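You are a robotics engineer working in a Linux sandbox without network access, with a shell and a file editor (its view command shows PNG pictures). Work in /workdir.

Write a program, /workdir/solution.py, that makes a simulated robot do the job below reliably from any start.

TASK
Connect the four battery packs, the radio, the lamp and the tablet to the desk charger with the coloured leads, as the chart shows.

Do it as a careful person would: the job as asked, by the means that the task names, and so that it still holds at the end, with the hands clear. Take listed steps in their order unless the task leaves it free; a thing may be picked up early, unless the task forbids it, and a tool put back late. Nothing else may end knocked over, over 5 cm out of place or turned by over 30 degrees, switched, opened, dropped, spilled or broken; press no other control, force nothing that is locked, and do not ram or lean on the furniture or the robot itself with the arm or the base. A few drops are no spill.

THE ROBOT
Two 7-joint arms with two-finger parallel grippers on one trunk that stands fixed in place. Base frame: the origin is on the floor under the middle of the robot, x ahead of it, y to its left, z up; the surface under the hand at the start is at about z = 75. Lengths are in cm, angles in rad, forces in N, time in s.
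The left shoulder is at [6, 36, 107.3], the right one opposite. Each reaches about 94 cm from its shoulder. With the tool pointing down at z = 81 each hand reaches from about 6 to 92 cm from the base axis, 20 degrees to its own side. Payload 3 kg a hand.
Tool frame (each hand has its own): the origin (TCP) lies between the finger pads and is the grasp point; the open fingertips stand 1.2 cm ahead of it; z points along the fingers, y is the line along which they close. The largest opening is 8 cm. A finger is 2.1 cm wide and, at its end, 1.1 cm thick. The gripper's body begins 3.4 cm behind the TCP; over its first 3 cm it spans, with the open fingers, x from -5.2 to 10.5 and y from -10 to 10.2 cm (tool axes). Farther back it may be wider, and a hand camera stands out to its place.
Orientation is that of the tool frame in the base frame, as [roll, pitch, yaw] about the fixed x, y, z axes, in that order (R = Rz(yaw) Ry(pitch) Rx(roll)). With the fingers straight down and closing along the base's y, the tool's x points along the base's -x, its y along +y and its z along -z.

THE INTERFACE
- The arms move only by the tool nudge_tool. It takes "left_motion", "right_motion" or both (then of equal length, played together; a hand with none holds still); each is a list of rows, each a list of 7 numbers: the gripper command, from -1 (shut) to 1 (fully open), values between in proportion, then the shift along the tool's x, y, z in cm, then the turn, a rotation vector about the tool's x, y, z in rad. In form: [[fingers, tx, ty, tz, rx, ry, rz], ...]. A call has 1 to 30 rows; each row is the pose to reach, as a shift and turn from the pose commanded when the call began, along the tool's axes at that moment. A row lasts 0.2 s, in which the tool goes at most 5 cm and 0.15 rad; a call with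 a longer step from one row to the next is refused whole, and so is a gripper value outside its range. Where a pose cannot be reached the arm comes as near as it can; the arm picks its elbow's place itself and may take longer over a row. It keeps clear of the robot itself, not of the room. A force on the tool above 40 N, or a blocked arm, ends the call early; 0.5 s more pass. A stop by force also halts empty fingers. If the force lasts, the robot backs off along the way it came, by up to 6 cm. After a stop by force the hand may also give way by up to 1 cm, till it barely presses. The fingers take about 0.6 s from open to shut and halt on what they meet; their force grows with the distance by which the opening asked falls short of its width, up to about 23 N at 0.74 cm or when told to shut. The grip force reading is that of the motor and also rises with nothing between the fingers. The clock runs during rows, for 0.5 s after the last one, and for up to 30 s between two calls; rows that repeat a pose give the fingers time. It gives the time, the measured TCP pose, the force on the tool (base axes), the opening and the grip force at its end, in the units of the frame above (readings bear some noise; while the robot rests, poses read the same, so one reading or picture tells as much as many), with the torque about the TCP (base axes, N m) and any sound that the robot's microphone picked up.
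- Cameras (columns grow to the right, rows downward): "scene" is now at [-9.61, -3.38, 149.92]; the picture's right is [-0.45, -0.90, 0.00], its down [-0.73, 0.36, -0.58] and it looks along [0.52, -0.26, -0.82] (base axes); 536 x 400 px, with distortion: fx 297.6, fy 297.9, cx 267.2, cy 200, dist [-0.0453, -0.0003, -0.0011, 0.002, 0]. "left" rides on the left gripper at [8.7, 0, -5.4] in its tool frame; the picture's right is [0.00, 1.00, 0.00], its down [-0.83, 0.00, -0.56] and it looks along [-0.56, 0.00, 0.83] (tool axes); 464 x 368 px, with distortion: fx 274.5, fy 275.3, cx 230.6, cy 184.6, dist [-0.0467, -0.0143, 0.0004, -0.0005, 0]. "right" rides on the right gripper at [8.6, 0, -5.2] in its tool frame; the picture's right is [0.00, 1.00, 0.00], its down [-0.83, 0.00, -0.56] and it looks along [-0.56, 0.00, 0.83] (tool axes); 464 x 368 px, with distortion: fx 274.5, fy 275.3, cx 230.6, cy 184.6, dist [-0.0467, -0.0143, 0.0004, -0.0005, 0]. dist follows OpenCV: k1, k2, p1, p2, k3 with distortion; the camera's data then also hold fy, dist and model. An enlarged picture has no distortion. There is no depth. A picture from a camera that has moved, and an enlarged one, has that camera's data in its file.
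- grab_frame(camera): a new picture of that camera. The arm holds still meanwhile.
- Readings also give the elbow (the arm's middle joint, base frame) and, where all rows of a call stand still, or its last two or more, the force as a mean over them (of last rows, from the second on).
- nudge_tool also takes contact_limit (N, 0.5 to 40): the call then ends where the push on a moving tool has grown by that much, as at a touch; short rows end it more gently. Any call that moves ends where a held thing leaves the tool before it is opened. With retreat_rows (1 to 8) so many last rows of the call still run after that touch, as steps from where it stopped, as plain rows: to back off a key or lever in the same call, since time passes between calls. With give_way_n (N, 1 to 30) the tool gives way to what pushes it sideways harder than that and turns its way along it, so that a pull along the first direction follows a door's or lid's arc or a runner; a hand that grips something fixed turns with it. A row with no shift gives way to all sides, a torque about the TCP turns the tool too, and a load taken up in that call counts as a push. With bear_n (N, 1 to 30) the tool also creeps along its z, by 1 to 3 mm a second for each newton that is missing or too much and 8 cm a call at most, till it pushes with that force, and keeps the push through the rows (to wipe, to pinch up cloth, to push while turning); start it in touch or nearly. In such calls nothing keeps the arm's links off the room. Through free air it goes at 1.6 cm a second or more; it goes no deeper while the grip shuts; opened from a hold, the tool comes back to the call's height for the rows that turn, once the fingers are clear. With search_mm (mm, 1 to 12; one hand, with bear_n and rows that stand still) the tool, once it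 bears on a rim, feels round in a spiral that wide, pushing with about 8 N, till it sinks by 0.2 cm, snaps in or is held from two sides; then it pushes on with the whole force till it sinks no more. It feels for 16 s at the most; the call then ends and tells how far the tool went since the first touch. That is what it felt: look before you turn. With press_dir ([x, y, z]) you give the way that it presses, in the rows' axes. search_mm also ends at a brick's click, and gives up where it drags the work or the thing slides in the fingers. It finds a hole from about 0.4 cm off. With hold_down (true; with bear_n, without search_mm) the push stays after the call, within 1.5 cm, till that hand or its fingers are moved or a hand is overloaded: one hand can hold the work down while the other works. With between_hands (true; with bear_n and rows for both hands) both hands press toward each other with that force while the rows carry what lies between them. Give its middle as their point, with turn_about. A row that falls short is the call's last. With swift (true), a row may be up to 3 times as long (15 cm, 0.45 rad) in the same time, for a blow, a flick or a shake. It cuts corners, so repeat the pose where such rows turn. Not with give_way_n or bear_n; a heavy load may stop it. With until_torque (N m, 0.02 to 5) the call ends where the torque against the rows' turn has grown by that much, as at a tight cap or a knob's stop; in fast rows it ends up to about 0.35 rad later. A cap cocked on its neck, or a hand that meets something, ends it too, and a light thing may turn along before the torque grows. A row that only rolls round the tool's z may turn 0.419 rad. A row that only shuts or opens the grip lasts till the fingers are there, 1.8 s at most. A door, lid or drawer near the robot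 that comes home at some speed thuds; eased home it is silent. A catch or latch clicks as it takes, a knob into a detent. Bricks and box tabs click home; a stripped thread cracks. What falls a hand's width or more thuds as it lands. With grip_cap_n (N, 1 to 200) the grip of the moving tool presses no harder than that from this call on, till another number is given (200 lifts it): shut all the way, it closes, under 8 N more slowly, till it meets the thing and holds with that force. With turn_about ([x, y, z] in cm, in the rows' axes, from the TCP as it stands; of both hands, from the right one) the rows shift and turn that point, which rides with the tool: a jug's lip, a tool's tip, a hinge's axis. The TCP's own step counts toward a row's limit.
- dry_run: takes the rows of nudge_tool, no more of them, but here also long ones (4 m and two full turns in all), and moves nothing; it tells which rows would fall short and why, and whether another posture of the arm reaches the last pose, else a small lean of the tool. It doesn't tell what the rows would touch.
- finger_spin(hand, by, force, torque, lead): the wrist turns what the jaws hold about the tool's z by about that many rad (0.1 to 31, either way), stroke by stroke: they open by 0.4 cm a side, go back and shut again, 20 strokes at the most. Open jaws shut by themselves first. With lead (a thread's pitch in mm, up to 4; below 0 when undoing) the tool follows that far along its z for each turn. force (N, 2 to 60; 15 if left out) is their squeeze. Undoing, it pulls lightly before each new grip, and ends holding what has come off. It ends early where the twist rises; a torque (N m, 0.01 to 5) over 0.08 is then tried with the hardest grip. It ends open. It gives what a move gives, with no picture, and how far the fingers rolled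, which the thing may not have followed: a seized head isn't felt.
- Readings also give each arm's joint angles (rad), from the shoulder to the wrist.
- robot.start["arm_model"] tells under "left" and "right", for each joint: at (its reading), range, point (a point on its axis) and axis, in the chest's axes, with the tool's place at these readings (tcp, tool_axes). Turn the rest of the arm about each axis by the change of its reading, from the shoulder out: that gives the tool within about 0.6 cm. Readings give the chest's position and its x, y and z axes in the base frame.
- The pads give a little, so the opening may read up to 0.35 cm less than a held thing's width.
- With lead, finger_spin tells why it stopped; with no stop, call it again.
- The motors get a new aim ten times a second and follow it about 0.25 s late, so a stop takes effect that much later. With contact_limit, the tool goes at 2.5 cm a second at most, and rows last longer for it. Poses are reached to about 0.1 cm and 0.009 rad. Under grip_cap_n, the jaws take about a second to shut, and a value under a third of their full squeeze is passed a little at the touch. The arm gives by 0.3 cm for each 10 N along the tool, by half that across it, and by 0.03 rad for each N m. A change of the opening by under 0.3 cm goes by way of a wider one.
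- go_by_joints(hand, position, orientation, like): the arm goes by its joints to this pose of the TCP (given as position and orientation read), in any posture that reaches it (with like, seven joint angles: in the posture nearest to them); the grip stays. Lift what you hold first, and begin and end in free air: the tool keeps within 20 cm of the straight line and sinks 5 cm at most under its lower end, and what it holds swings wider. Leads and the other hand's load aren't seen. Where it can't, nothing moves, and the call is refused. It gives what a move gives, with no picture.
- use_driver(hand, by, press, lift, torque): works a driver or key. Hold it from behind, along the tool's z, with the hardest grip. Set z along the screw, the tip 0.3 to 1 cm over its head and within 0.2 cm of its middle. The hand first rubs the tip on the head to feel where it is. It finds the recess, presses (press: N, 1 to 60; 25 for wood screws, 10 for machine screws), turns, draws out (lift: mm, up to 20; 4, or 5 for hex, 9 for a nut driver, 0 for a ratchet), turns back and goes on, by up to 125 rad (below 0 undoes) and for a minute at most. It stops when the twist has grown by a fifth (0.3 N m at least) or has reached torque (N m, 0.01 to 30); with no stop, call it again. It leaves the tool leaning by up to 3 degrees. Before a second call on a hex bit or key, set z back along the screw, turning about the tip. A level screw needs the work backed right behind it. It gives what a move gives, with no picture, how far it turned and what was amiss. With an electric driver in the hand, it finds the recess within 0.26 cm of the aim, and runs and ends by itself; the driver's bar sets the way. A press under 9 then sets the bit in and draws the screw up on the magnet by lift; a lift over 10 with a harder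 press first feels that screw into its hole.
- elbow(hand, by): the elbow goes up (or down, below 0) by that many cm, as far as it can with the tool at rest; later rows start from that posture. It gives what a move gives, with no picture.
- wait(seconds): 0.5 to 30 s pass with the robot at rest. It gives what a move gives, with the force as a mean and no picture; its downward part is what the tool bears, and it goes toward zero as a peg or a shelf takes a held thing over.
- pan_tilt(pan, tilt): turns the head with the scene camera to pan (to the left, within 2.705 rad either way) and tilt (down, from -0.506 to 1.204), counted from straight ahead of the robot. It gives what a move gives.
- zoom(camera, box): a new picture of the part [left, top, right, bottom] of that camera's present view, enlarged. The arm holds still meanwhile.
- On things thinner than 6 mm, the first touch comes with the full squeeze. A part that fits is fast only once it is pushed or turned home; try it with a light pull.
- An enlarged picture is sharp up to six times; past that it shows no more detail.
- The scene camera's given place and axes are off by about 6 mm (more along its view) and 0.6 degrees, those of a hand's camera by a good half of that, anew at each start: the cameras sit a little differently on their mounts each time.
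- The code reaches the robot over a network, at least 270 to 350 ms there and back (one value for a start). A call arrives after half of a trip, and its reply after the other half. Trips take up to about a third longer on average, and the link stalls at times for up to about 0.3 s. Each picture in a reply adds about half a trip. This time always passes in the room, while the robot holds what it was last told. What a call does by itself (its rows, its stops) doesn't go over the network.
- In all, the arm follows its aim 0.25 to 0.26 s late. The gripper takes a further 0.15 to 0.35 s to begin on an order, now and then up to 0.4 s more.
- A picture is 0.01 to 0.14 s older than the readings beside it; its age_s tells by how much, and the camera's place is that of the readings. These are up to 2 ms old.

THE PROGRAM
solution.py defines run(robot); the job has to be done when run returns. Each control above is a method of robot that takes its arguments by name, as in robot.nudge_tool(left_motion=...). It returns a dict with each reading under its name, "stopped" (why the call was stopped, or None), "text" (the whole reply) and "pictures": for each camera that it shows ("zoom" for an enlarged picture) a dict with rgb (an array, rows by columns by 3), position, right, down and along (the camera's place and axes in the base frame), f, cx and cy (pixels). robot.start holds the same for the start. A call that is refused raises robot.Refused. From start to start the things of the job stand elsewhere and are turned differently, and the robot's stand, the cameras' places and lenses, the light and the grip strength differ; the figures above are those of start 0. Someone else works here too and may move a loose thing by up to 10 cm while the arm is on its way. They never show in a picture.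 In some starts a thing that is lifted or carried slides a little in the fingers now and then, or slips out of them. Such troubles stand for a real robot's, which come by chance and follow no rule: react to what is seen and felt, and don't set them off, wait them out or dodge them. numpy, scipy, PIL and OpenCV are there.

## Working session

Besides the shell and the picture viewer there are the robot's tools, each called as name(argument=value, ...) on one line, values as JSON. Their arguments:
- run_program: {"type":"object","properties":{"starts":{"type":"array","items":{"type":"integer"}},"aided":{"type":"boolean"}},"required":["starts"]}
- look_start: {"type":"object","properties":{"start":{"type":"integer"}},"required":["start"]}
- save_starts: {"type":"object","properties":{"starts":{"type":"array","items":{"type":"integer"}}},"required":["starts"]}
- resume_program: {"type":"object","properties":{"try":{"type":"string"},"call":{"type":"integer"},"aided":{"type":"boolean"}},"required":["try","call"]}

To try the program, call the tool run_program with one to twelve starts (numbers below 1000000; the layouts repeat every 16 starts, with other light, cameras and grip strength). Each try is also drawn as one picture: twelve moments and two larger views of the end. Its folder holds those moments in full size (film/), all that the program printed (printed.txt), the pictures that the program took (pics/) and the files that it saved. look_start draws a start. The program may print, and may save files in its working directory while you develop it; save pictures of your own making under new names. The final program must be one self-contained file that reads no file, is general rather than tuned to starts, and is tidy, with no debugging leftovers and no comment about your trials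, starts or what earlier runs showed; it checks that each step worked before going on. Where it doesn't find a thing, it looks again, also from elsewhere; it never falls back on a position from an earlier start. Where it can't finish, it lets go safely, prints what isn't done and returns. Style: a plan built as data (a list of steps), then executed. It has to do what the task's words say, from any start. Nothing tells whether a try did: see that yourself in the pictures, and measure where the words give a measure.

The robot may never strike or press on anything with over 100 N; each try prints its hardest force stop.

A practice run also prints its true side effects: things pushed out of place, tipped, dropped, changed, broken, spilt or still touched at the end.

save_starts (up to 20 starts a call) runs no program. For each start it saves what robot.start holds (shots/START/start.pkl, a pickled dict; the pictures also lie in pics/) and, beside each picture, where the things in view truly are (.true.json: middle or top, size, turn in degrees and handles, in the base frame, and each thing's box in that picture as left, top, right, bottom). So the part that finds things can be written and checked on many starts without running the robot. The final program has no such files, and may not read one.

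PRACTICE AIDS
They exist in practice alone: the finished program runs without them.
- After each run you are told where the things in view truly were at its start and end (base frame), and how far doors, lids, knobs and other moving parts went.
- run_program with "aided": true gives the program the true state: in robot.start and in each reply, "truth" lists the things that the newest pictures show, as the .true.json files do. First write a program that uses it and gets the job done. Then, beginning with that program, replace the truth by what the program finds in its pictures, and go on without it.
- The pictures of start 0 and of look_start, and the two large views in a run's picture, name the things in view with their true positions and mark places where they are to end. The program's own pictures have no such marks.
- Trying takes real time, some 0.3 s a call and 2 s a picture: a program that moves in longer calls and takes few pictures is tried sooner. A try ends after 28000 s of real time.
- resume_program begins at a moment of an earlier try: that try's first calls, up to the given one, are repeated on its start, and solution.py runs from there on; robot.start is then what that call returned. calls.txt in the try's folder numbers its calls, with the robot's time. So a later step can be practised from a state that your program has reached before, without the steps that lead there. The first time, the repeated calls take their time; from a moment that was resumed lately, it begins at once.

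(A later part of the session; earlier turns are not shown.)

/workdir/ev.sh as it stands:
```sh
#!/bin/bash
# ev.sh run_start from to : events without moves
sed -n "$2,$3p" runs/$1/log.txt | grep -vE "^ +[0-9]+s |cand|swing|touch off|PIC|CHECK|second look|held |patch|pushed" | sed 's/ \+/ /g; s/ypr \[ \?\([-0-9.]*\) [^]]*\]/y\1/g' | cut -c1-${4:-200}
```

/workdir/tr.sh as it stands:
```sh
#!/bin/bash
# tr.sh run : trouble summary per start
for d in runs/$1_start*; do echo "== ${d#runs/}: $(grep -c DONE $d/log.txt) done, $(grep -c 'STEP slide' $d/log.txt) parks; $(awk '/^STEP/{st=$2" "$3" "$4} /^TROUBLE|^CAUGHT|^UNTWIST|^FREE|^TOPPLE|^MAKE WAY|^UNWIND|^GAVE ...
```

```bash
cd /workdir && ./tr.sh 033 && grep -nE "ASKEW|^OUT|press " runs/033_start*/log.txt | sed 's/ \+/ /g; s/runs.033_start//; s/.log.txt//' | cut -c1-190
```

```text
== 033_start236: 14 done, 4 parks; 
   157 slide_back pack 3: UNWIND; 
   337 slide_back port C: MAKE WAY pack 3 2.0; 
   978 deliver tablet green: its plug is entangled with; in drag fingers don't hold; 
== 033_start237: 14 done, 9 parks; 
   462 slide_back port C: MAKE WAY pack 1 1.7; 
   706 deliver pack 2: MAKE WAY pack 4 6.3; 
   726 slide_back pack 4: FREE; 
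   903 deliver pack 3: its plug is entangled with; its plug is entangled with; 
   1275 deliver tablet green: CAUGHT; lead or hand caught on som; 
   1517 deliver pack 2: GAVE UP Step(action=<funct; 
   1801 deliver pack 3: GAVE UP Step(action=<funct; 
   1856 deliver pack 4: GAVE UP Step(action=<funct; 
   1895 deliver pack 2: plug lies out of hand's re; in drag its cable is out o; GAVE UP Step(action=<funct; 
   2284 deliver pack 3: GAVE UP Step(action=<funct; 
   2339 deliver pack 4: GAVE UP Step(action=<funct; 
   2369 deliver pack 2: plug lies out of hand's re; in drag its cable is out o; fingers don't hold it alon; in drag its cable is out o; GAVE UP Step(action=<funct; 
== 033_start238: 14 done, 14 parks; 
   438 slide_back port 2: MAKE WAY port 2 3.9; 
   531 deliver pack 3: MAKE WAY port 2 4.4; 
   614 deliver port 4: MAKE WAY pack 4 5.5; 
   709 deliver pack 2: its plug is entangled with; MAKE WAY port 2 4.9; 
   809 slide_back port 2: its plug is entangled with; its plug is entangled with; FREE; 
   984 deliver pack 4: GAVE UP Step(action=<funct; 
   1005 deliver port 3: its plug is entangled with; its plug is entangled with; in drag fingers don't hold; FREE; 
   1543 slide_back pack 4: its plug is entangled with; 
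== 033_start239: 14 done, 10 parks; 
   557 deliver pack 2: MAKE WAY port 2 3.5; 
   643 deliver port 4: MAKE WAY port 2 4.3; 
   688 deliver pack 3: its plug is entangled with; its plug is entangled with; 
   926 deliver port 2: FREE; 
   1028 deliver port A: its plug is entangled with; its plug is entangled with; FREE; 
   1215 deliver lamp orange: MAKE WAY tablet 3.0; 
   1223 slide_back tablet green: its plug is entangled with; 
   1386 deliver port C: its plug is entangled with; 
   1482 deliver tablet green: its plug is entangled with; 
== 033_start240: 14 done, 8 parks; 
   422 slide_back port 4: MAKE WAY pack 4 2.0; 
   687 deliver tablet green: MAKE WAY port 3 1.6; 
   1147 deliver port A: fingers don't hold it alon; its plug is entangled with; 
== 033_start241: 14 done, 9 parks; 
   414 slide_back port 3: MAKE WAY pack 4 8.2; 
   508 deliver port 1: MAKE WAY pack 4 5.5; 
   849 deliver pack 3: its plug is entangled with; 
   1044 deliver port 3: MAKE WAY tablet 2.2; 
   1051 slide_back tablet green: its plug is entangled with; 
== 033_start242: 14 done, 5 parks; 
   242 slide_back pack 3: something is under fingers; 
   988 deliver port C: its plug is entangled with; 
== 033_start243: 14 done, 7 parks; 
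   423 slide_back port 2: MAKE WAY pack 3 7.1; 
== 033_start244: 14 done, 6 parks; 
   943 deliver lamp orange: its plug is entangled with; fingers don't hold it alon; FREE; 
== 033_start245: 14 done, 9 parks; 
   459 slide_back pack 2: MAKE WAY port 1 2.7; 
   577 deliver pack 3: MAKE WAY port 1 3.0; 
   1147 deliver port C: its plug is entangled with; 
== 033_start246: 14 done, 6 parks; 
   373 slide_back port 4: MAKE WAY pack 4 2.3; 
   570 deliver pack 3: its plug is entangled with; its plug is entangled with; 
   1074 deliver tablet green: its plug is entangled with; 
== 033_start248: 14 done, 9 parks; 
   561 deliver pack 3: MAKE WAY port 1 4.5; 
   570 slide_back port 1: its plug is entangled with; 
237:1370:OUT pack 2 None
237:1388:ASKEW port A orange flat [ 76.39 -17.03 78.62] ypr [ 0.1 0. -0. ] m0.83
237:1402:ASKEW tablet green small [ 76.45 -50.55 78.58] ypr [-0.09 -0. -0.01] m0.81
237:1532:OUT pack 3 None
237:1533:OUT pack 4 None
237:1551:ASKEW port A orange flat [ 76.39 -17.04 78.62] ypr [ 0.1 0.01 -0. ] m0.83
237:1565:ASKEW tablet green small [ 76.46 -50.54 78.58] ypr [-0.09 -0. -0.01] m0.81
237:2036:ASKEW port A orange flat [ 76.39 -17.02 78.61] ypr [ 0.1 -0. -0. ] m0.83
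237:2050:ASKEW tablet green small [ 76.44 -50.56 78.58] ypr [-0.1 -0. -0.01] m0.81
237:2532:ASKEW port A orange flat [ 76.39 -17.03 78.62] ypr [ 0.1 0.01 -0. ] m0.81
237:2546:ASKEW tablet green small [ 76.46 -50.55 78.58] ypr [-0.1 -0. -0.01] m0.80
238:1504:ASKEW port C green flat [ 56.35 -22.92 78.61] ypr [ 0.1 -0. -0.01] m0.82
238:1518:ASKEW tablet green small [ 56.37 -50.61 78.67] ypr [-0.12 -0. -0.01] m0.83
238:1702:ASKEW port C green flat [ 56.36 -22.92 78.61] ypr [ 0.1 -0.01 -0.01] m0.83
238:1716:ASKEW tablet green small [ 56.38 -50.61 78.67] ypr [-0.11 -0. -0.01] m0.82
238:1717: press green flat [ 56.36 -22.92 78.61] ypr [ 0.1 -0.01 -0.01] m0.83 0.0 0.15 0.0 0.73 1.58
238:1725: press green small [ 56.38 -50.61 78.67] ypr [-0.11 -0. -0.01] m0.82 0.0 0.3 0.28 0.57 1.53
239:1587:ASKEW tablet green small [ 66.41 -55.66 78.58] ypr [-0.11 -0. -0.01] m0.84
239:1588: press green small [ 66.41 -55.66 78.58] ypr [-0.11 -0. -0.01] m0.84 0.0 0.3 0.28 0.57 1.63
240:1265:ASKEW tablet green small [ 56.37 -60.58 78.63] ypr [-0.13 -0. -0.01] m0.83
240:1266: press green small [ 56.37 -60.58 78.63] ypr [-0.13 -0. -0.01] m0.83 0.0 0.3 0.28 0.57 1.67
241:1314:ASKEW tablet green small [ 56.45 -60.63 78.6 ] ypr [-0.09 -0. -0.01] m0.80
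241:1315: press green small [ 56.45 -60.63 78.6 ] ypr [-0.09 -0. -0.01] m0.80 0.0 0.3 0.28 0.57 1.55
242:1120:ASKEW tablet green small [ 71.43 -55.68 78.65] ypr [-0.11 -0. -0.01] m0.83
242:1121: press green small [ 71.43 -55.68 78.65] ypr [-0.11 -0. -0.01] m0.83 0.0 0.3 0.28 0.57 1.58
243:1188:ASKEW tablet green small [ 61.42 -45.61 78.62] ypr [-0.09 -0. -0.01] m0.81
243:1189: press green small [ 61.42 -45.61 78.62] ypr [-0.09 -0. -0.01] m0.81 0.0 0.3 0.28 0.57 1.53
244:1213:ASKEW port C green flat [ 71.42 -37.9 78.58] ypr [ 0.11 -0.01 -0.01] m0.81
244:1231:ASKEW tablet green small [ 71.49 -65.59 78.55] ypr [-0.11 -0. -0. ] m0.78
244:1232: press green flat [ 71.42 -37.9 78.58] ypr [ 0.11 -0.01 -0.01] m0.81 0.0 0.15 0.0 0.73 1.59
244:1241: press green small [ 71.49 -65.59 78.55] ypr [-0.11 -0. -0. ] m0.78 0.0 0.3 0.28 0.57 1.66
245:1281:ASKEW tablet green small [ 61.52 -65.61 78.6 ] ypr [-0.08 -0. -0.01] m0.82
245:1282: press green small [ 61.52 -65.61 78.6 ] ypr [-0.08 -0. -0.01] m0.82 0.0 0.3 0.28 0.57 1.54
246:1251:ASKEW tablet green small [ 61.41 -55.7 78.66] ypr [-0.09 -0. -0.01] m0.82
246:1252: press green small [ 61.41 -55.7 78.66] ypr [-0.09 -0. -0.01] m0.82 0.0 0.3 0.28 0.57 1.52
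248:1234:ASKEW tablet green small [ 71.41 -45.55 78.62] ypr [-0.1 -0. -0.01] m0.83
248:1235: press green small [ 71.41 -45.55 78.62] ypr [-0.1 -0. -0.01] m0.83 0.0 0.3 0.28 0.57 1.56
```

```bash
cd /workdir && sed -n 1345,1410p runs/033_start237/log.txt | sed 's/ \+/ /g' | cut -c1-170
```

```text
 1535s reach [ 69.92 -49.32 80.56] [-0.11 0.12 0.61] err [ 0.04 0. -0.06] F [-0.3, 0.7, 0.3] w 1.16 q [0.7, 1.0, -0.8, 1.9, 2.0, 0.3, -1.5] 
 1538s push_in [ 72.8 -50.28 79.62] [-0.11 0.12 0.61] err [-0.08 -0.05 0. ] F [0.3, 0.0, -0.2] w 1.16 q [0.6, 1.0, -0.8, 1.8, 1.9, 0.4, -1.4] 
 1539s settle [ 72.96 -50.22 79.62] [-0.1 0.12 0.62] err [0.08 0.01 0. ] F [0.4, -0.3, -0.2] w 1.16 q [0.6, 1.0, -0.8, 1.8, 1.9, 0.4, -1.4] 
 1543s push_in [ 74.27 -50.32 79.56] [-0.1 0.12 0.61] err [-1.11 -0.09 -0.06] F [-0.8, 0.1, 0.1] w 1.16 q [0.6, 1.1, -0.8, 1.8, 1.9, 0.4, -1.4] stopped in row 14 (right h
 pushed ['snap'] [-0.2 -0. -0.1]
DONE tablet
 1545s let_go [ 74.34 -50.21 79.56] [-0.11 0.12 0.61] err [0.07 0.11 0. ] F [-0.9, -0.1, -0.9] w 1.56 q [0.6, 1.1, -0.8, 1.8, 1.9, 0.4, -1.4] 
 1547s let_go [ 73. -49.89 81.35] [-0.11 0.12 0.61] err [-0.03 0.09 0. ] F [0.2, -0.4, 0.8] w 1.56 q [0.7, 1.0, -0.8, 1.8, 1.9, 0.4, -1.4] 
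 1548s inspect [ 73.08 -49.96 83.09] [-0.1 0.12 0.61] err [0.05 0.02 0.08] F [-0.7, 0.4, 0.0] w 1.56 q [0.7, 1.0, -0.8, 1.8, 1.8, 0.4, -1.4] 
 1551s reach [ 63.65 -48.11 83.14] [-0.01 0. -0.1 ] err [0.17 0.04 0.13] F [0.7, -0.5, 0.3] w 7.98 q [0.8, 0.9, -1.1, 1.9, 0.9, 1.0, -0.8] 
 1557s reach [65.43 1.71 91.65] [-0.01 0. -0.25] err [0.12 0.27 0.04] F [-0.5, 0.9, -0.2] w 7.98 q [1.1, 1.0, -0.9, 1.2, 0.8, 1.5, 0.2] 
 PIC 99 look
CHECK 0 blue round [76.46 13.77 78.61] ypr [0. 0. 0.] m0.00 iou 0.00 [0. 0. 0.]
CHECK 1 black round [76.53 10.39 78.61] ypr [-0.02 0. 0. ] m0.00 iou 0.00 [0.06 0.02 0. ]
CHECK 0 red round [76.47 6.97 78.61] ypr [0. 0. 0.] m0.00 iou 0.00 [0. 0. 0.]
CHECK 0 yellow round [76.48 3.57 78.61] ypr [0. 0. 0.] m0.00 iou 0.00 [0. 0. 0.]
 1560s reach [72.03 4.71 94.74] [-0.01 0. 0.1 ] err [0.18 0.01 0.13] F [0.1, 0.9, -1.2] w 7.98 q [1.1, 1.1, -1.0, 1.1, 0.8, 1.2, 0.2] 
 PIC 100 look
CHECK 1 blue round [76.52 13.83 78.61] ypr [ 0.01 0. -0. ] m0.52 iou 0.93 [0.06 0.06 0. ]
CHECK 2 black round [76.64 10.38 78.61] ypr [-0.01 0. -0. ] m0.00 iou 0.00 [0.17 0.01 0. ]
CHECK 1 red round [76.61 7.01 78.61] ypr [ 0.01 0. -0. ] m0.51 iou 0.93 [0.14 0.04 0. ]
CHECK 1 yellow round [76.58 3.62 78.61] ypr [0. 0. 0.] m0.54 iou 0.93 [0.1 0.04 0. ]
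 1563s reach [66.86 7.27 99.61] [-0.01 0. 0. ] err [ 0.3 0.11 -0. ] F [0.2, 0.1, -0.8] w 7.98 q [1.2, 1.0, -1.0, 1.2, 0.8, 1.4, 0.3] 
 PIC 101 look
CHECK 3 black round [76.64 10.38 78.61] ypr [-0.01 0. -0. ] m0.00 iou 0.00 [ 0.18 0.01 -0. ]
OUT pack 2 None
 1567s reach [ 72.36 -10.36 91.6 ] [-0. -0. -0.25] err [ 0.01 0.12 -0.01] F [-0.4, -0.3, -0.7] w 7.98 q [0.9, 1.1, -0.9, 1.1, 0.8, 1.6, 0.0] 
 PIC 102 look
CHECK 1 black round [76.6 -4.41 78.61] ypr [-0. 0. 0.] m0.56 iou 0.88 [ 0.14 0.03 -0. ]
CHECK 1 blue round [76.55 -7.26 78.61] ypr [0.01 0. 0. ] m0.63 iou 0.95 [0.09 0.08 0. ]
CHECK 1 yellow round [ 76.56 -10.2 78.61] ypr [ 0.01 -0. -0. ] m0.63 iou 0.95 [ 0.09 0.03 -0. ]
CHECK 1 red round [ 76.59 -13.13 78.61] ypr [-0. -0. -0.] m0.61 iou 0.93 [ 0.12 -0. -0. ]
 1571s reach [ 75.76 -20.05 91.7 ] [ 0. -0. -0.25] err [0.1 0.14 0.09] F [0.4, 0.0, -0.1] w 7.98 q [0.7, 1.1, -0.9, 1.1, 0.8, 1.6, -0.1] 
 PIC 103 look
CHECK 1 orange flat [ 76.39 -17.01 78.61] ypr [ 0.11 -0. 0. ] m0.79 iou 0.95 [-0.09 0.01 -0. ]
CHECK 1 purple flat [ 76.4 -19.85 78.61] ypr [-0.01 -0. 0. ] m0.80 iou 0.95 [-0.08 0.07 -0. ]
CHECK 1 green flat [ 76.46 -22.8 78.6 ] ypr [ 0.01 -0. -0. ] m0.78 iou 0.94 [-0.03 0.02 -0. ]
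 1574s reach [ 78.36 -17. 94.83] [-0. -0. 0.1] err [0.03 0.02 0.22] F [-0.3, -1.0, -1.2] w 7.98 q [0.9, 1.0, -1.0, 1.3, 0.9, 1.2, -0.1] 
 PIC 104 look
CHECK 2 orange flat [ 76.38 -17.03 78.61] ypr [0.1 0. 0. ] m0.83 iou 0.95 [-0.09 -0. 0. ]
 1577s reach [ 75.41 -13.89 99.61] [-0. -0. 0.] err [ 0.08 0.13 -0. ] F [0.8, 0.3, -0.8] w 7.98 q [1.0, 0.9, -1.1, 1.3, 0.8, 1.4, -0.1] 
 PIC 105 look
CHECK 3 orange flat [ 76.39 -17.03 78.62] ypr [ 0.1 0. -0. ] m0.83 iou 0.95 [-0.09 -0.01 0. ]
ASKEW port A orange flat [ 76.39 -17.03 78.62] ypr [ 0.1 0. -0. ] m0.83
 1581s reach [ 76.93 -36.42 91.66] [-0.01 0. -0.25] err [0.05 0.01 0.08] F [0.0, 0.0, 1.1] w 7.98 q [0.5, 1.1, -1.0, 1.1, 0.8, 1.6, -0.3] 
 PIC 106 look
CHECK 1 purple small [ 76.47 -31.56 78.58] ypr [0.02 0. 0.01] m0.83 iou 0.93 [-0.07 0.06 -0. ]
CHECK 1 orange small [ 76.44 -41.22 78.57] ypr [-0.07 -0. -0. ] m0.86 iou 0.95 [-0.09 0.03 -0. ]
 1585s reach [ 76.15 -47.98 91.49] [-0.01 0. -0.25] err [ 0.17 0.17 -0.1 ] F [-1.0, -0.2, -0.6] w 7.98 q [0.4, 1.1, -1.0, 1.1, 0.8, 1.6, -0.5] 
 PIC 107 look
CHECK 1 green small [ 76.46 -50.54 78.59] ypr [-0.09 -0. -0. ] m0.80 iou 0.94 [-0.06 0.11 -0. ]
 1588s reach [ 78.51 -48.05 94.56] [-0. -0. 0.1] err [ 0.14 0.1 -0.03] F [-0.2, -0.4, -0.1] w 7.98 q [0.5, 1.0, -1.0, 1.4, 0.9, 1.2, -0.6] 
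 PIC 108 look
CHECK 2 green small [ 76.45 -50.55 78.59] ypr [-0.1 -0. -0.01] m0.81 iou 0.94 [-0.07 0.1 -0. ]
 1591s reach [ 75.49 -47.74 99.63] [-0.01 0. 0. ] err [ 0.12 -0.09 0.04] F [0.2, 0.6, -0.1] w 7.98 q [0.6, 0.9, -1.1, 1.4, 0.8, 1.3, -0.6] 
 PIC 109 look
CHECK 3 green small [ 76.45 -50.55 78.58] ypr [-0.09 -0. -0.01] m0.81 iou 0.94 [-0.07 0.1 -0.01]
ASKEW tablet green small [ 76.45 -50.55 78.58] ypr [-0.09 -0. -0.01] m0.81
 1595s reach [ 62.12 -45.58 97.69] [-0. -0. -0.25] err [ 0.07 -0.03 -0.04] F [0.1, -0.1, 0.6] w 7.98 q [0.9, 0.8, -1.3, 1.8, 0.6, 1.4, -0.6] 
 PIC 110 look
 cand 0.94 [black round [ 47.41 -59.41 75.59] ypr [3.14 0. 0. ] m0.71]
 cand 0.82 [black round [ 75.75 -59.71 75.56] ypr [-0.09 -0.02 -0.04] m0.66]
 1599s reach [ 62.23 -18.47 97.72] [-0. -0. -0.25] err [ 0.18 0.17 -0.01] F [0.7, -0.6, 0.4] w 7.98 q [1.3, 0.8, -1.2, 1.8, 0.7, 1.5, -0.2] 
 PIC 111 look
 cand 1.05 [black round [64.4 -0.31 75.5 ] ypr [-0.55 -0.04 0.17] m0.53]
 cand 1.03 [black round [59.29 2.1 75.51] ypr [ 2.73 0.01 -0.11] m0.55]
```

```bash
cd /workdir && cat src/30_plugs.py && cat sh.py dev.py
```

```text
# ---------------------------------------------------------------- plugs

# length, width and height of the body, length of the metal tip
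PLUG_SIZES = {"round": (2.4, 1.1, 1.1, 0.9), "flat": (2.3, 1.6, 0.9, 0.95), "small": (2.3, 1.3, 0.9, 0.7),
              "cable": (2.8, 0.4, 0.4, 0.0)}
BOOT_LENGTH, CABLE_RADIUS, BODY_ROUNDING = 0.95, 0.2, 0.2
MAP_STEP = 0.1

# how far a plug's pose may be off before a picture: along, aside, up, roll, pitch, yaw
LYING = np.array([1.0, 1.0, 0.1, 0.06, 0.05, 0.5])
LEANING = np.array([1.0, 1.0, 0.5, 0.4, 0.2, 0.5])
HELD = np.array([0.25, 0.04, 0.4, 0.02, 0.2, 0.02])
SEATED = np.array([0.6, 0.3, 0.05, 0.03, 0.03, 0.3])


class Plug:
    """A plug's pose: `front` is the middle of its body's front, the first of its `axes` points along the tip.

    `spin` turns the body of a round plug about its tip, which makes no difference to the socket. Of a fitted
    plug, `overlap` tells how well it agrees with what the pictures show; `match` also counts how much they show.
    """

    def __init__(self, colour, kind, front, axes, spin=0.0):
        self.colour, self.kind, self.front, self.axes, self.spin = colour, kind, front, axes, spin
        self.overlap = self.match = 0.0
        self.length, self.width, self.height, self.tip = PLUG_SIZES[kind]
        self.yaw, self.roll = np.arctan2(axes[1, 0], axes[0, 0]), -np.arctan2(axes[2, 1], axes[2, 2])
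        self.pitch, self.tilted = np.arcsin(axes[2, 0]), kind != "round" and abs(self.roll) > 0.2
        self.middle = self.point(-self.length / 2)
    def __repr__(self):  #DBG
        return f"{self.colour} {self.kind} {self.front} ypr {Rotation.from_matrix(self.axes).as_euler('ZYX')} m{self.match:.2f}"  #DBG

    def point(self, along):
        return self.front + along * self.axes[:, 0]

    def at(self, front, axes):
        return Plug(self.colour, self.kind, front, axes, self.spin)

    def moved(self, by):
        return self.at(self.front + self.axes @ by[:3], self.axes @ Rotation.from_rotvec(by[3:]).as_matrix())

    def seen_from(self, position, rotation):
        """The plug in the frame of a hand with this pose."""
        return self.at((self.front - position) @ rotation, rotation.T @ self.axes)

    def carried_by(self, position, rotation):
        """A held plug in the base frame, for this pose of the hand."""
        return self.at(position + rotation @ self.front, rotation @ self.axes)

    def hand_pose(self, front, axes):
        """The pose of the hand that puts a held plug there."""
        rotation = axes @ self.axes.T
        return front - rotation @ self.front, rotation

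    def corners(self, margin=0.0):
        half = np.array([self.length, self.width, self.height]) / 2 + margin
        return self.middle + grid(*np.outer(half, [-1, 1])).reshape(-1, 3) @ (self.axes @ turning(0, self.spin)).T

    def parts(self):
        """Body, boot and the cable's beginning, each as the points of a convex core and a radius around it."""
        ring = np.roll(heading(np.arange(8) * np.pi / 4), 1, -1) @ self.axes.T
        rear, end = self.point(-self.length), self.point(-self.length - BOOT_LENGTH)
        return [(self.corners(-BODY_ROUNDING), BODY_ROUNDING), (np.r_[rear + 0.38 * ring, end + 0.26 * ring], 0.0),
                (np.array([end, end - self.axes[:, 0]]), CABLE_RADIUS)]


def level(yaw=0.0, pitch=0.0, roll=0.0):
    """The axes of a plug that was level and pointed ahead, after the hand has turned it by these angles."""
    return attitude(yaw, pitch, roll) @ attitude().T


def hull_distance(points, corners):
    """Signed distance of plane points from the convex hull of `corners`."""
    start = corners[cv2.convexHull(corners.astype(np.float32), returnPoints=False)[:, 0]]
    ex, ey = (np.roll(start, -1, 0) - start).T[..., None]
    dx, dy = points[:, 0] - start[:, :1], points[:, 1] - start[:, 1:]
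    along = np.clip((dx * ex + dy * ey) / (ex * ex + ey * ey + 1e-9), 0, 1)
    distance = np.sqrt(((dx - along * ex) ** 2 + (dy - along * ey) ** 2).min(0))
    side = dx * ey - dy * ex
    return np.where((side < 0).all(0) | (side > 0).all(0), -distance, distance)


class Outline:
    """What a picture shows within `reach` of a plug, on a plane through it that faces the camera."""

    STEP = 0.06

    def __init__(self, view, plug, reach):
        self.eye, self.centre = view.position, plug.middle
        self.sight = (self.centre - self.eye) / np.linalg.norm(self.centre - self.eye)
        across = np.cross(view.axes[:, 1], self.sight)
        across /= np.linalg.norm(across)
        self.plane = np.array([across, np.cross(self.sight, across)])
        solid = np.concatenate([self.flatten(core)[0] for core, _ in plug.parts()[:2]])
        spans = [np.arange(low - reach - 0.2, high + reach + 0.2, self.STEP) for low, high in zip(solid.min(0), solid.max(0))]
        flat = np.stack(np.meshgrid(*spans, indexing="ij"), -1)
        own, seen = view.sample(self.centre + flat @ self.plane, view.masks[plug.colour])
        hidden = view.sample(self.centre + flat @ self.plane, view.covered(plug.colour))[0]
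        if plug.colour == "black":
            own = ndimage.grey_closing(own, 7)
        self.points, usable = flat.reshape(-1, 2), (seen & (hidden < 0.3)).ravel()
        distance = self.distance(plug, 2)
        self.visible = usable[distance < 0].mean()
        cable, scale = self.flatten(np.array([plug.point(-plug.length - BOOT_LENGTH - more) for more in (0.4, 2.5)]))
        usable &= (distance < reach) & ((hull_distance(self.points, cable) > 0.45 * scale) | (distance < -0.1))
        self.points, self.own = self.points[usable], own.ravel()[usable]

    def flatten(self, points):
        rays = points - self.eye
        scale = (self.centre - self.eye) @ self.sight / (rays @ self.sight)
        return rays @ self.plane.T * scale[:, None], scale.mean()

    def distance(self, plug, count=3):
        flat = [(*self.flatten(core), radius) for core, radius in plug.parts()[:count]]
        return np.min([hull_distance(self.points, core) - radius * scale for core, scale, radius in flat], 0)


def fit_plug(prior, views, spread):
    """The pose that matches the plug's outline in the pictures best; `spread` is how far `prior` may be off."""
    by = np.zeros(6)
    for reach, softness in ((0.7, 0.16), (0.45, 0.09), (0.3, 0.06)):
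        plug = prior.moved(by)
        outlines = [Outline(view, plug, reach) for view in views]
        if min(len(outline.own) for outline in outlines) < 80:
            return plug
        own = np.concatenate([outline.own for outline in outlines])
        distance, *nudged = [np.concatenate([outline.distance(pose) for outline in outlines])
                             for pose in [plug] + [prior.moved(by + nudge) for nudge in 0.02 * np.eye(6)]]
        slope, weight, change = (np.array(nudged) - distance).T / 0.02, 6 * softness, np.zeros(6)
        for _ in range(6):
            edge = np.tanh((distance + slope @ change) / softness)
            jacobian = slope * (0.5 * (edge * edge - 1) / softness)[:, None]
            change -= np.linalg.solve(weight * jacobian.T @ jacobian + np.diag(spread ** -2.0),
                                      weight * jacobian.T @ (0.5 - 0.5 * edge - own) + (by + change) / spread ** 2)
            change = np.clip(change, -reach, reach)
        by += change
    plug = prior.moved(by)
    overlaps = [np.array([0.5 - 0.5 * np.tanh(outline.distance(plug) / softness), outline.own]) for outline in outlines]
    plug.overlap = min(pair.min(0).sum() / (pair.max(0).sum() + 1e-6) for pair in overlaps)
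    plug.match = plug.overlap * min(1, 0.4 + max(outline.visible for outline in outlines))
    return plug


def fit_seated(home, views):
    """The plug that belongs at `home` as the pictures show it, straight or askew; None if it isn't in its socket."""
    views = [view for view in views if Outline(view, home, 0.7).visible > 0.05]
    guesses = [home.at(home.front - abs(yaw) * heading(yaw), level(yaw)) for yaw in (0.0, 0.35, -0.35) if views]
    seen = max((fit_plug(guess, views, SEATED) for guess in guesses), key=lambda plug: plug.overlap, default=home)
    log("CHECK", len(views), seen, f"iou {seen.overlap:.2f}", seen.front - home.front)  #DBG
    in_the_mouth = np.linalg.norm(seen.point(0.4) - home.point(0.3)) < 0.55
    return seen if in_the_mouth and seen.overlap > (0.75 if misfit(seen, home) > 1 else 0.4) else None


def misfit(seen, home):
    """How far a plug is from sitting straight and fully in its socket; up to 1 is as good as can be seen."""
    return max(abs(seen.yaw) / 0.08, (home.middle[0] - seen.middle[0]) / 0.18)


def plug_filters(yaw):
    """Averaging kernels for the two halves of a plug's body, its boot, and the places that it leaves free."""
    span = np.arange(-26, 27) * MAP_STEP
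    x, y = np.meshgrid(span, span, indexing="ij")
    along, aside = x * np.cos(yaw) + y * np.sin(yaw), np.abs(y * np.cos(yaw) - x * np.sin(yaw))
    zones = ((0, 1.0, 0, 0.46), (-1.0, 0, 0, 0.46), (-2.5, -1.4, 0, 0.2), (1.6, 2.3, 0, 0.46), (-2.4, -1.7, 0.55, 0.9))
    masks = [(along > a) & (along <= b) & (aside >= c) & (aside < d) for a, b, c, d in zones]
    return [(mask / mask.sum()).astype(np.float32).ravel() for mask in masks]


PLUG_YAWS = np.arange(-18, 18) * np.pi / 18
PLUG_FILTERS = np.array([plug_filters(yaw) for yaw in PLUG_YAWS]).transpose(1, 2, 0)


def spot_plugs(view, colour, kinds, table):
    """What may be plugs of that colour on `table` (a grid MAP_STEP apart), each as {kind: its fit as that kind}."""
    own, seen = view.sample(table + 0.6 * UP, view.masks[colour])
    if colour == "black":
        own = ndimage.grey_closing(own, 4)
    own = np.pad(own * seen, 26)
    filled = np.maximum(own, 0.5 * np.pad(view.sample(table + 0.6 * UP, view.covered(colour))[0] * seen, 26))
    solid = ndimage.uniform_filter(own, 9)[26:-26:2, 26:-26:2]
    spots = 2 * np.argwhere(solid > 0.45)[np.argsort(-solid[solid > 0.45])[:1200]]
    if not len(spots):
        return []
    own, filled = (np.array([image[i:i + 53, j:j + 53].ravel() for i, j in spots]) for image in (own, filled))
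    front, rear, boot, ahead, beside = PLUG_FILTERS
    score = np.minimum(filled @ front, filled @ rear) + 0.4 * filled @ boot - 0.6 * own @ ahead - 0.5 * own @ beside
    found, tried = [], []
    for n in np.argsort(-score.max(1)):
        middle, yaw = table[tuple(spots[n])], PLUG_YAWS[score[n].argmax()]
        if score[n].max() < 0.7 or len(tried) == 4:
            break
        if all(np.linalg.norm(middle - other) > 1.1 for other in tried):
            tried.append(middle)
            guesses = [Plug(colour, kind, middle + heading(yaw) * 1.15 + UP * PLUG_SIZES[kind][2] / 2, level(yaw))
                       for kind in set(kinds)]
            found.append({guess.kind: fit_plug(guess, [view], LYING) for guess in guesses})
            log("      cand", round(float(score[n].max()), 2), list(found[-1].values()))  #DBG
    return found


def best_plugs(spotted, kinds):
    """Of the spotted ones, the different plugs that match the kinds best; one for each kind, or None."""
    def worth(plugs):
        real = [plug for plug in plugs if plug]
        if any(np.linalg.norm(a.middle - b.middle) < 1.0 for a, b in itertools.combinations(real, 2)):
            return -1
        return sum(plug.match - 0.66 for plug in real)

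    return max(itertools.product(*([None] + [fits[kind] for fits in spotted] for kind in kinds)), key=worth)
# sh.py run cols gain n...
import sys
from dev import *
d,cols,gain=sys.argv[1],int(sys.argv[2]),float(sys.argv[3]); ims=[]
for n in sys.argv[4:]:
    dd,n=(n.split(':') if ':' in n else (d,n))
    im=np.clip(cv2.imread(picfile(dd,int(n)))*gain,0,255).astype(np.uint8)
    cv2.putText(im,str(n),(3,16),0,0.6,(0,255,255),2); ims.append(im)
while len(ims)%cols: ims.append(np.zeros_like(ims[0]))
H=max(i.shape[0] for i in ims);W=max(i.shape[1] for i in ims)
ims=[np.pad(i,((0,H-i.shape[0]),(0,W-i.shape[1]),(0,0))) for i in ims]
cv2.imwrite('m.png',np.vstack([np.hstack(ims[i:i+cols]) for i in range(0,len(ims),cols)]))
import glob,pickle,re,sys,json,time
for f in sorted(glob.glob('/workdir/src/*.py')): exec(compile(open(f).read(),f,'exec'))
np.set_printoptions(precision=3,suppress=True,linewidth=200)
def L(s,n,run='009'): return list(pickle.load(open(f'runs/{run}_start{s}/{n}.pkl','rb'))['pictures'].values())[0]
def rough(s): return [float(x) for x in re.search(r'ROUGH (\S+) (\S+)',open(f'runs/009_start{s}/printed.txt').read()).groups()]
S9=(0,2,5,7,8,10,13,14)
def draw(v,plugs,k=2,gain=1.5):
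    im=cv2.resize(np.clip(v.rgb*gain,0,255).astype(np.uint8)[...,::-1],None,fx=k,fy=k,interpolation=cv2.INTER_CUBIC)
    for p in plugs:
        h=cv2.convexHull(((v.project(p.corners())+.5)*k-.5).round().astype(np.int32)); cv2.polylines(im,[h],True,(255,255,255),1)
        u=(v.project(p.point(1.5))*k).astype(int); cv2.putText(im,f'{p.kind[0]}{p.match:.2f}',(int(u[0])-20,int(u[1])+8),0,.45,(0,255,255),1)
    return im
def picfile(d,n): return [f for f in sorted(glob.glob(f'runs/{d}/pics/*.png'),key=lambda f:int(f.split('/')[-1].split('_')[0])) if '/000_' not in f][n]
def V(d,n):
    p,m,h=pickle.load(open(f'runs/{d}/pics.pkl','rb'))[n]
    return View(dict(p,rgb=cv2.imread(picfile(d,n))[...,::-1]),m,h)
def state(s):
    d=f'runs/0{19 if s<8 else 20}_start{s}'
    w=Worker.__new__(Worker); w.desk=Desk(pickle.load(open(d+'/desk.pkl','rb'))[1]); st,leads=pickle.load(open(d+'/state.pkl','rb'))
    w.desk.leads={c:np.pad(l,((0,0),(0,max(0,w.desk.table.shape[1]-l.shape[1]))))[:,:w.desk.table.shape[1]] for c,l in leads.items()}; w.lying={}; w.colour_of={}; w.partner={}; w.misses=0; w.held=None
    for k,(c,kind,f,a,m) in st.items(): w.lying[k]=Plug(c,kind,f,a); w.lying[k].match=m
    for colour,(port,device) in {'red': ('port 4', 'pack 3'), 'orange': ('port A', 'lamp'), 'yellow': ('port 3', 'pack 4'), 'green': ('port C', 'tablet'), 'blue': ('port 2', 'pack 1'), 'purple': ('port B', 'radio'), 'black': ('port 1', 'pack 2')}.items():
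        w.colour_of.update({port: colour, device: colour}); w.partner.update({port: device, device: port}); w.desk.expect_loop(colour,(port,device))
    return w
BGR={'red':(0,0,220),'orange':(0,130,255),'yellow':(0,210,230),'green':(0,160,0),'blue':(220,80,0),'purple':(200,0,150),'black':(0,0,0)}
def mapimg(w,k=0.5):
    d=w.desk; im=np.full((*d.table.shape[:2],3),235.,np.float32)
    for c in COLOURS[::-1]: a=d.leads[c][...,None]; im=im*(1-a)+a*np.array(BGR[c])
    im=np.pad(im,((0,12),(0,0),(0,0)),constant_values=180).astype(np.uint8)
    for s,p in d.sockets.items(): cv2.circle(im,(int((p[1]-d.table[0,0,1])*10),im.shape[0]-7),6,BGR[w.colour_of[s]],-1)
    return cv2.resize(im[::-1,::-1],None,fx=k,fy=k,interpolation=cv2.INTER_AREA)
```

```bash
cd /workdir && python sh.py 033_start237 3 1.3 99 100 101 && cat src/10_view.py src/15_colours.py
```

```text
# ---------------------------------------------------------------- pictures

class View:
    """A picture with its camera; `mount` corrects its given place and axes, `hidden` are hulls to ignore."""

    def __init__(self, picture, mount, hidden):
        self.picture, self.hidden = picture, hidden
        self.rgb = np.asarray(picture["rgb"], np.float32)
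        self.focal = np.array([picture["f"], picture.get("fy", picture["f"])], float)
        self.centre = np.array([picture["cx"], picture["cy"]], float)
        dist = picture.get("dist")
        self.dist = np.zeros(5) if dist is None else np.asarray(dist, float)
        self.set_mount(mount)

    def set_mount(self, mount):
        self.mount = mount  #DBG
        axes = np.array([self.picture[k] for k in ("right", "down", "along")], float).T
        self.position = np.asarray(self.picture["position"], float) + axes @ mount[:3]
        self.axes = axes @ Rotation.from_rotvec(mount[3:6]).as_matrix()

    def project(self, points):
        q = (np.asarray(points, float) - self.position) @ self.axes
        depth = np.maximum(q[..., 2], 0.5)
        x, y = q[..., 0] / depth, q[..., 1] / depth
        k1, k2, p1, p2, k3 = self.dist
        r2 = np.minimum(x * x + y * y, 1.6)
        gain = 1 + r2 * (k1 + r2 * (k2 + r2 * k3))
        xd = x * gain + 2 * p1 * x * y + p2 * (r2 + 2 * x * x)
        yd = y * gain + 2 * p2 * x * y + p1 * (r2 + 2 * y * y)
        return np.stack([xd, yd], -1) * self.focal + self.centre

    def rays(self, pixels):
        matrix = np.array([[self.focal[0], 0, self.centre[0]], [0, self.focal[1], self.centre[1]], [0, 0, 1]])
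        xy = cv2.undistortPoints(np.asarray(pixels, float).reshape(-1, 1, 2), matrix, self.dist)[:, 0]
        return np.c_[xy, np.ones(len(xy))] @ self.axes.T

    def on_plane(self, pixels, axis, value):
        """Where the pixels' rays meet the plane `coordinate[axis] == value`."""
        rays = self.rays(pixels)
        return self.position + rays * ((value - self.position[axis]) / rays[:, axis])[:, None]

    def sample(self, points, image=None):
        """The picture (or an image of its size) at a grid of points, and which of them are in it."""
        image = self.rgb if image is None else image
        uv = self.project(points).astype(np.float32)
        height, width = image.shape[:2]
        inside = (uv[..., 0] >= 0) & (uv[..., 0] <= width - 1) & (uv[..., 1] >= 0) & (uv[..., 1] <= height - 1)
        return cv2.remap(image, uv[..., 0], uv[..., 1], cv2.INTER_LINEAR, borderMode=cv2.BORDER_REPLICATE), inside

    def mask_of(self, hulls):
        mask = np.zeros(self.rgb.shape[:2], np.float32)
        for corners in hulls:
            if ((corners - self.position) @ self.axes[:, 2]).min() > 1:
                cv2.fillConvexPoly(mask, cv2.convexHull(self.project(corners).round().astype(np.int32)), 1.0)
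        return mask

    def sort_colours(self, tint, table):
        """Works out the colour masks; `tint` is the table's colour in this camera, `table` are points on it."""
        self.blocked = self.mask_of(self.hidden)
        shade, seen = self.sample(table)
        shade = shade[seen & (self.sample(table, self.blocked)[0] == 0)] / tint
        brightness = np.percentile(shade.min(-1), 70) if len(shade) > 20 else 0.7
        white = tint * np.clip(brightness, 0.3, 2.0)
        self.masks = colour_masks(cv2.GaussianBlur(self.rgb, (0, 0), 0.6), white)
        for mask in self.masks.values():
            mask *= 1 - self.blocked
        self.coloured = sum(self.masks[colour] for colour in HUES)
        return self

    def doubt_around(self, plug):
        """Hides what misleads about a held plug: its own cable beside it, and its top where that mirrors the room."""
        own = self.masks[plug.colour]
        size = int((plug.height - 0.15) * self.focal[0] / np.linalg.norm(plug.middle - self.position)) | 1
        solid = (ndimage.grey_closing(own, size // 4) > 0.4).astype(np.uint8)
        thick = cv2.morphologyEx(solid, cv2.MORPH_OPEN, cv2.getStructuringElement(cv2.MORPH_ELLIPSE, (size, size)))
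        cable = ndimage.binary_dilation(ndimage.binary_erosion(solid > thick, iterations=size // 10), iterations=size // 5)
        top = grid([-plug.length, 0.1], [-plug.width / 2, plug.width / 2], [plug.height / 2 - 0.2, plug.height / 2])
        glare = self.mask_of([plug.front + top.reshape(-1, 3) @ plug.axes.T]) * (own < 0.8)
        self.blocked = np.max([self.blocked, glare, cable * (1 - self.mask_of([plug.corners(-0.1)]))], 0)
        return self

    def others(self, colour):
        """Where leads of another colour are; black ones are left out, as shadows look like them."""
        return np.minimum(self.coloured - (0 if colour == "black" else self.masks[colour]), 1)

    def covered(self, colour):
        """Where something of this colour may be hidden."""
        return np.maximum(self.others(colour), self.blocked)


def peaks(score, floor, size):
    rows, cols = np.nonzero((score == ndimage.maximum_filter(score, size)) & (score > floor))
    return sorted(zip(rows, cols), key=lambda at: -score[at])
# ---------------------------------------------------------------- colours

# hue, how far it may be off (degrees), full saturation
HUES = {"red": (0, 11, 0.7), "orange": (22, 11, 0.7), "yellow": (45, 12, 0.7),
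        "green": (127, 40, 0.48), "blue": (217, 18, 0.65), "purple": (254, 18, 0.45)}
COLOURS = (*HUES, "black")


def colour_masks(rgb, white):
    """For each lead colour, how much of each pixel (0 to 1) has it; `white` is the light background's colour."""
    red, green, blue = np.moveaxis(rgb / np.asarray(white, np.float32), -1, 0)
    warm, fresh = red - (green + blue) / 2, (green - blue) * 0.866
    value = np.maximum(np.maximum(red, green), blue)
    hue, chroma = np.degrees(np.arctan2(fresh, warm)), np.hypot(warm, fresh)
    saturation = chroma / (value + 0.05)
    masks = {}
    for colour, (middle, reach, full) in HUES.items():
        off = np.abs((hue - middle + 180) % 360 - 180)
        masks[colour] = (np.clip((saturation / full - 0.2) / 0.6, 0, 1) * np.clip((reach - off) / 4 + 0.5, 0, 1)
                         * np.clip((chroma - 0.05) / 0.05, 0, 1))
    masks["black"] = np.clip((0.52 - value) / 0.24, 0, 1) * np.clip((0.13 - chroma) / 0.05, 0, 1)
    return masks
```

View /workdir/m.png

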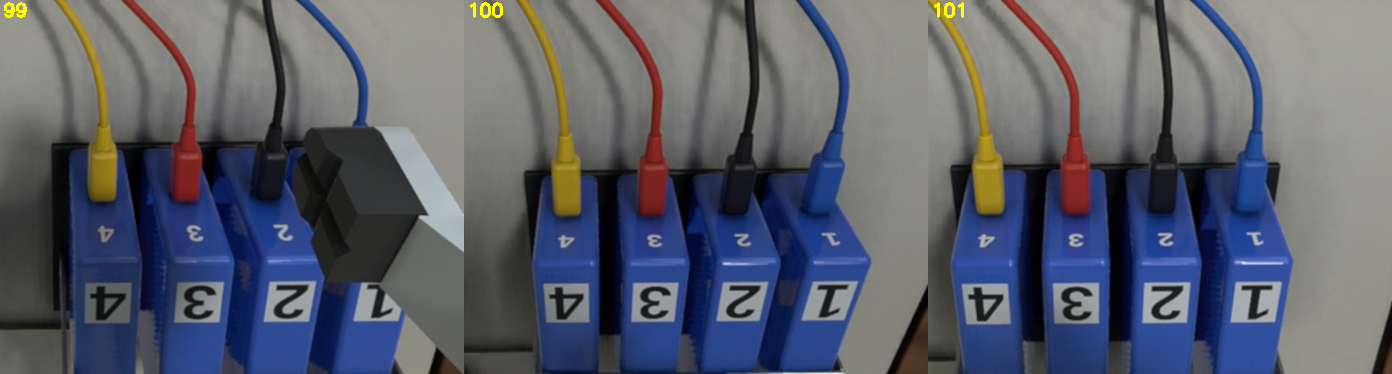

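```bash
cd /workdir && ./ev.sh 033_start238 700 1010 170; grep -n PIC runs/033_start238/log.txt | awk -F: '$1>940 && $1<1060'
```

```text
 found {}
STEP deliver pack 2 black misses 0
 found {'pack 2': black round [40.67 -0.37 75.6 ] y-0.19 m0.84}
TROUBLE its plug is entangled with another lead
 grasp black cable [37.3 0.39 75.22] y-0.06 m0.00 ([0.0, 0.15, 0.0, 1.4, 0.0, 1.2, 0.3], 5.77)
 grasp black cable [36.23 0.52 75.22] y0. m0.00 ([0.0, 0.0, 0.0, 1.4, 0.0, 1.2, 0.0], 1.0)
 grasp black cable [35.09 0.57 75.22] y0.09 m0.00 ([0.0, 0.0, 0.0, 1.4, 0.0, 1.2, 0.0], 1.24)
 grasp black cable [34.19 0.63 75.22] y0.25 m0.00 ([-0.4, 0.3, 0.0, 1.4, 0.0, 1.2, 0.0], 3.25)
 grasp black cable [32.65 0.41 75.22] y0.51 m0.00 ([0.2, 0.3, 0.0, 1.4, 0.0, 1.2, 0.0], 5.15)
 grasp black cable [31.89 0.15 75.22] y0.64 m0.00 ([0.0, 0.0, 0.0, 1.4, 0.0, 1.2, 0.3], 4.9)
 grasp black cable [31. -0.31 75.22] y0.82 m0.00 ([0.0, 0.0, 0.0, 1.4, 0.0, 1.2, 0.3], 3.84)
 grasp black cable [29.92 -1. 75.22] y1.25 m0.00 ([0.0, 0.0, 0.0, 1.4, 0.0, 1.2, 0.3], 3.15)
 grasp black cable [29.34 -2.08 75.22] y1.56 m0.00 ([0.0, 0.0, 0.0, 1.4, 0.0, 1.2, 0.3], 2.9)
 grasp black cable [29.48 -5.48 75.22] y-1.49 m0.00 ([0.0, 0.0, 0.0, 1.4, 0.0, 1.2, -0.3], 3.83)
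 grasp black cable [30.15 -6.77 75.22] y-1.22 m0.00 ([0.0, 0.0, 0.0, 1.4, 0.0, 1.2, -0.3], 5.12)
 grasp black cable [30.61 -7.58 75.22] y-1.14 m0.00 ([0.0, 0.3, 0.0, 1.4, 0.0, 1.2, 0.0], 6.12)
 grasp black cable [30.96 -8.24 75.22] y-1.11 m0.00 ([0.0, -0.25, 0.0, 1.4, 0.0, 1.2, -0.3], 7.02)
 drag 1.5 5 [34.83 0.52 76.32] -> [29.43 -5.98 75.02] 0.53 3.0
STEP deliver pack 2 black misses 1
 found {'pack 2': black round [34.01 -1.13 75.64] y0.53 m0.78}
 grasp black round [34.01 -1.13 75.64] y0.53 m0.78 ([0.0, 0.2, 0.0, 1.85, 0.45, 1.2, 0.0], 2.57)
 grasp black round [34.42 -0.92 75.7 ] y0.49 m0.77 ([0.0, 0.2, 0.0, 1.85, 0.45, 1.2, 0.0], 2.58)
 searched ['snap'] [-0.07 -0.01 0.13]
DONE pack 2
 found {'port 2': blue round [40.67 -6.62 75.56] y0.8 m0.89, 'pack 1': blue round [ 51.73 -19.65 75.55] y0.09 m0.93}
 found {'port C': green flat [ 52.03 -24.48 75.46] y0.08 m0.93}
 found {}
 found {}
MAKE WAY port 2 4.9
STEP slide_back port 2 blue misses 0
 found {'port 2': blue round [40.67 -6.58 75.55] y0.79 m0.93, 'pack 1': blue round [ 51.76 -19.63 75.56] y0.08 m0.96}
TROUBLE its plug is entangled with another lead
 grasp blue cable [37.81 -9.5 75.22] y0.78 m0.00 ([0.0, 0.3, 0.0, 1.4, 0.0, 1.2, 0.0], 3.74)
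 grasp blue cable [37.45 -9.85 75.22] y0.78 m0.00 ([0.0, 0.3, 0.0, 1.4, 0.0, 1.2, 0.0], 4.18)
 grasp blue cable [ 35.55 -11.76 75.22] y0.79 m0.00 ([0.0, -0.25, 0.0, 1.4, 0.0, 1.2, 0.0], 2.14)
 grasp blue cable [ 35.33 -12.05 75.22] y0.74 m0.00 ([0.2, 0.0, 0.0, 1.4, 0.0, 1.2, 0.0], 2.06)
 grasp blue cable [ 34.33 -12.9 75.22] y0.81 m0.00 ([0.0, 0.0, 0.0, 1.4, 0.0, 1.2, 0.0], 1.8)
 grasp blue cable [ 33.74 -13.43 75.22] y0.87 m0.00 ([0.0, 0.0, 0.0, 1.4, 0.0, 1.2, 0.0], 2.0)
 grasp blue cable [ 32.93 -14.35 75.22] y0.89 m0.00 ([0.0, 0.0, 0.0, 1.4, 0.0, 1.2, 0.0], 2.2)
 grasp blue cable [ 32.27 -15.17 75.22] y0.87 m0.00 ([0.0, 0.0, 0.0, 1.4, 0.0, 1.2, 0.0], 2.4)
 grasp blue cable [ 31.68 -15.91 75.22] y0.84 m0.00 ([0.0, 0.0, 0.0, 1.4, 0.0, 1.2, 0.0], 2.6)
 grasp blue cable [ 31.13 -16.41 75.22] y0.93 m0.00 ([0.0, 0.0, 0.0, 1.4, 0.0, 1.2, 0.0], 2.8)
 grasp blue cable [ 30.19 -17.4 75.22] y1.17 m0.00 ([0.0, 0.0, 0.0, 1.4, 0.0, 1.2, 0.0], 3.0)
 grasp blue cable [ 29.86 -17.96 75.22] y1.24 m0.00 ([0.0, 0.0, 0.0, 1.4, 0.0, 1.2, 0.0], 3.2)
 grasp blue cable [ 29.55 -18.93 75.22] y1.2 m0.00 ([0.0, 0.0, 0.0, 1.4, 0.0, 1.2, 0.0], 3.43)
 grasp blue cable [ 29.1 -19.97 75.22] y1.22 m0.00 ([0.0, 0.0, 0.0, 1.4, 0.0, 1.2, 0.0], 3.83)
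 grasp blue cable [ 28.55 -21.11 75.22] y1.39 m0.00 ([0.0, -0.25, 0.0, 1.4, 0.0, 1.2, 0.0], 4.3)
 grasp blue cable [ 28.33 -24.53 75.22] y-1.53 m0.00 ([0.0, 0.15, 0.0, 1.4, 0.0, 1.2, 0.0], 4.44)
 grasp blue cable [ 29.05 -25.32 75.22] y-1.15 m0.00 ([0.0, 0.0, 0.0, 1.4, 0.0, 1.2, 0.3], 5.04)
 grasp blue cable [ 30.14 -25.72 75.22] y-0.7 m0.00 ([0.0, -0.25, 0.0, 1.4, 0.0, 1.2, 0.0], 4.92)
 drag 0.0 9 [ 33.37 -13.91 76.32] -> [27.43 6.02 75.02] -0.83 1.8
STEP slide_back port 2 blue misses 1
 found {'port 2': blue round [35.69 -2.5 75.55] y-0.74 m0.93, 'pack 1': blue round [ 34.76 -10.33 75.54] y-0.76 m0.95}
TROUBLE its plug is entangled with another lead
 grasp blue cable [33.36 -0.3 75.22] y-0.72 m0.00 ([0.0, 0.3, 0.0, 1.4, 0.0, 1.2, -0.3], 4.42)
 grasp blue cable [31.83 1.06 75.22] y-0.66 m0.00 ([0.0, -0.25, 0.0, 1.4, 0.0, 1.2, 0.3], 2.69)
 grasp blue cable [31.3 1.45 75.22] y-0.69 m0.00 ([0.0, 0.0, 0.0, 1.4, 0.0, 1.2, 0.0], 1.34)
 grasp blue cable [30.53 2.09 75.22] y-0.69 m0.00 ([0.0, 0.0, 0.0, 1.4, 0.0, 1.2, 0.0], 2.35)
 grasp blue cable [29.7 2.8 75.22] y-0.69 m0.00 ([0.0, 0.0, 0.0, 1.4, 0.0, 1.2, 0.0], 1.91)
 grasp blue cable [28.96 3.49 75.22] y-0.63 m0.00 ([0.0, 0.0, 0.0, 1.4, 0.0, 1.2, 0.0], 2.22)
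 grasp blue cable [28.42 4. 75.22] y-0.52 m0.00 ([0.0, 0.0, 0.0, 1.4, 0.0, 1.2, 0.0], 2.83)
 grasp blue cable [27.72 4.6 75.22] y-0.36 m0.00 ([0.0, 0.15, 0.0, 1.4, 0.0, 1.2, 0.3], 3.0)
 grasp blue cable [26.5 5.09 75.22] y-0.33 m0.00 None
 grasp blue cable [25.66 5.44 75.22] y-0.27 m0.00 None
 drag 0.0 6 [30.22 2.34 76.32] -> [27.43 10.02 75.02] -1.01 1.4
STEP slide_back port 2 blue misses 2
 found {'port 2': blue round [33.48 0.99 75.55] y-0.83 m0.92, 'pack 1': blue round [33.72 -9.27 75.55] y-0.81 m0.70}
 grasp blue round [33.48 0.99 75.55] y-0.83 m0.92 ([0.0, 0.2, 0.0, 1.0, 0.0, 1.2, 0.0], 1.99)
 grasp blue round [33.5 0.97 75.52] y-0.83 m0.90 ([0.0, 0.2, 0.0, 1.0, 0.0, 1.2, 0.0], 1.99)
FREE
 spot [33.93 0.02 75.02] from [32.67 1.87 75.55]
STEP deliver pack 4 yellow misses 0
 found {'port 3': yellow round [42.93 12.92 75.63] y0.73 m0.80}
 found {'port 3': yellow round [43.14 13.13 75.63] y0.74 m0.71}
 found {'port 3': yellow round [43.2 13.22 75.61] y0.74 m0.82, 'pack 4': yellow round [43.61 11.95 75.54] y0.63 m0.77}
 found {'port 3': yellow round [43.2 13.2 75.63] y0.72 m0.72}
GAVE UP Step(action=<function Worker.plug_in at 0x7fbb124fc4a0>, socket='pack 4') its plug wasn't found
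 found {'port 2': blue round [34.31 -0.06 75.56] y-0.23 m0.94, 'pack 1': blue round [ 35.17 -10.47 75.55] y-0.64 m0.93}
 found {'port C': green flat [ 52.01 -24.46 75.46] y0.08 m0.93}
 found {}
 found {}
STEP deliver port 3 yellow misses 0
 found {'port 3': yellow round [43.24 13.12 75.64] y0.7 m0.71}
TROUBLE its plug is entangled with another lead
 grasp yellow cable [35.58 7.31 75.22] y0.3 m0.00 ([0.0, 0.0, 0.0, 1.4, 0.0, 1.2, 0.3], 3.12)
 grasp yellow cable [34.21 6.91 75.22] y0.29 m0.00 ([0.0, 0.0, 0.0, 1.4, 0.0, 1.2, 0.3], 2.29)
 grasp yellow cable [34.96 4.84 75.22] y0.53 m0.00 ([0.0, 0.0, 0.0, 1.4, 0.0, 1.2, -0.3], 2.49)
943:    PIC 67 look
945:    PIC 68 look
947:    PIC 69 look
955:    PIC 70 look
961:    PIC 71 look
963:    PIC 72 look
965:    PIC 73 look
971:    PIC 74 look
978:    PIC 75 look
986:    PIC 76 look
999:    PIC 77 look
1007:    PIC 78 look
1037:    PIC 79 look
1045:    PIC 80 look
```

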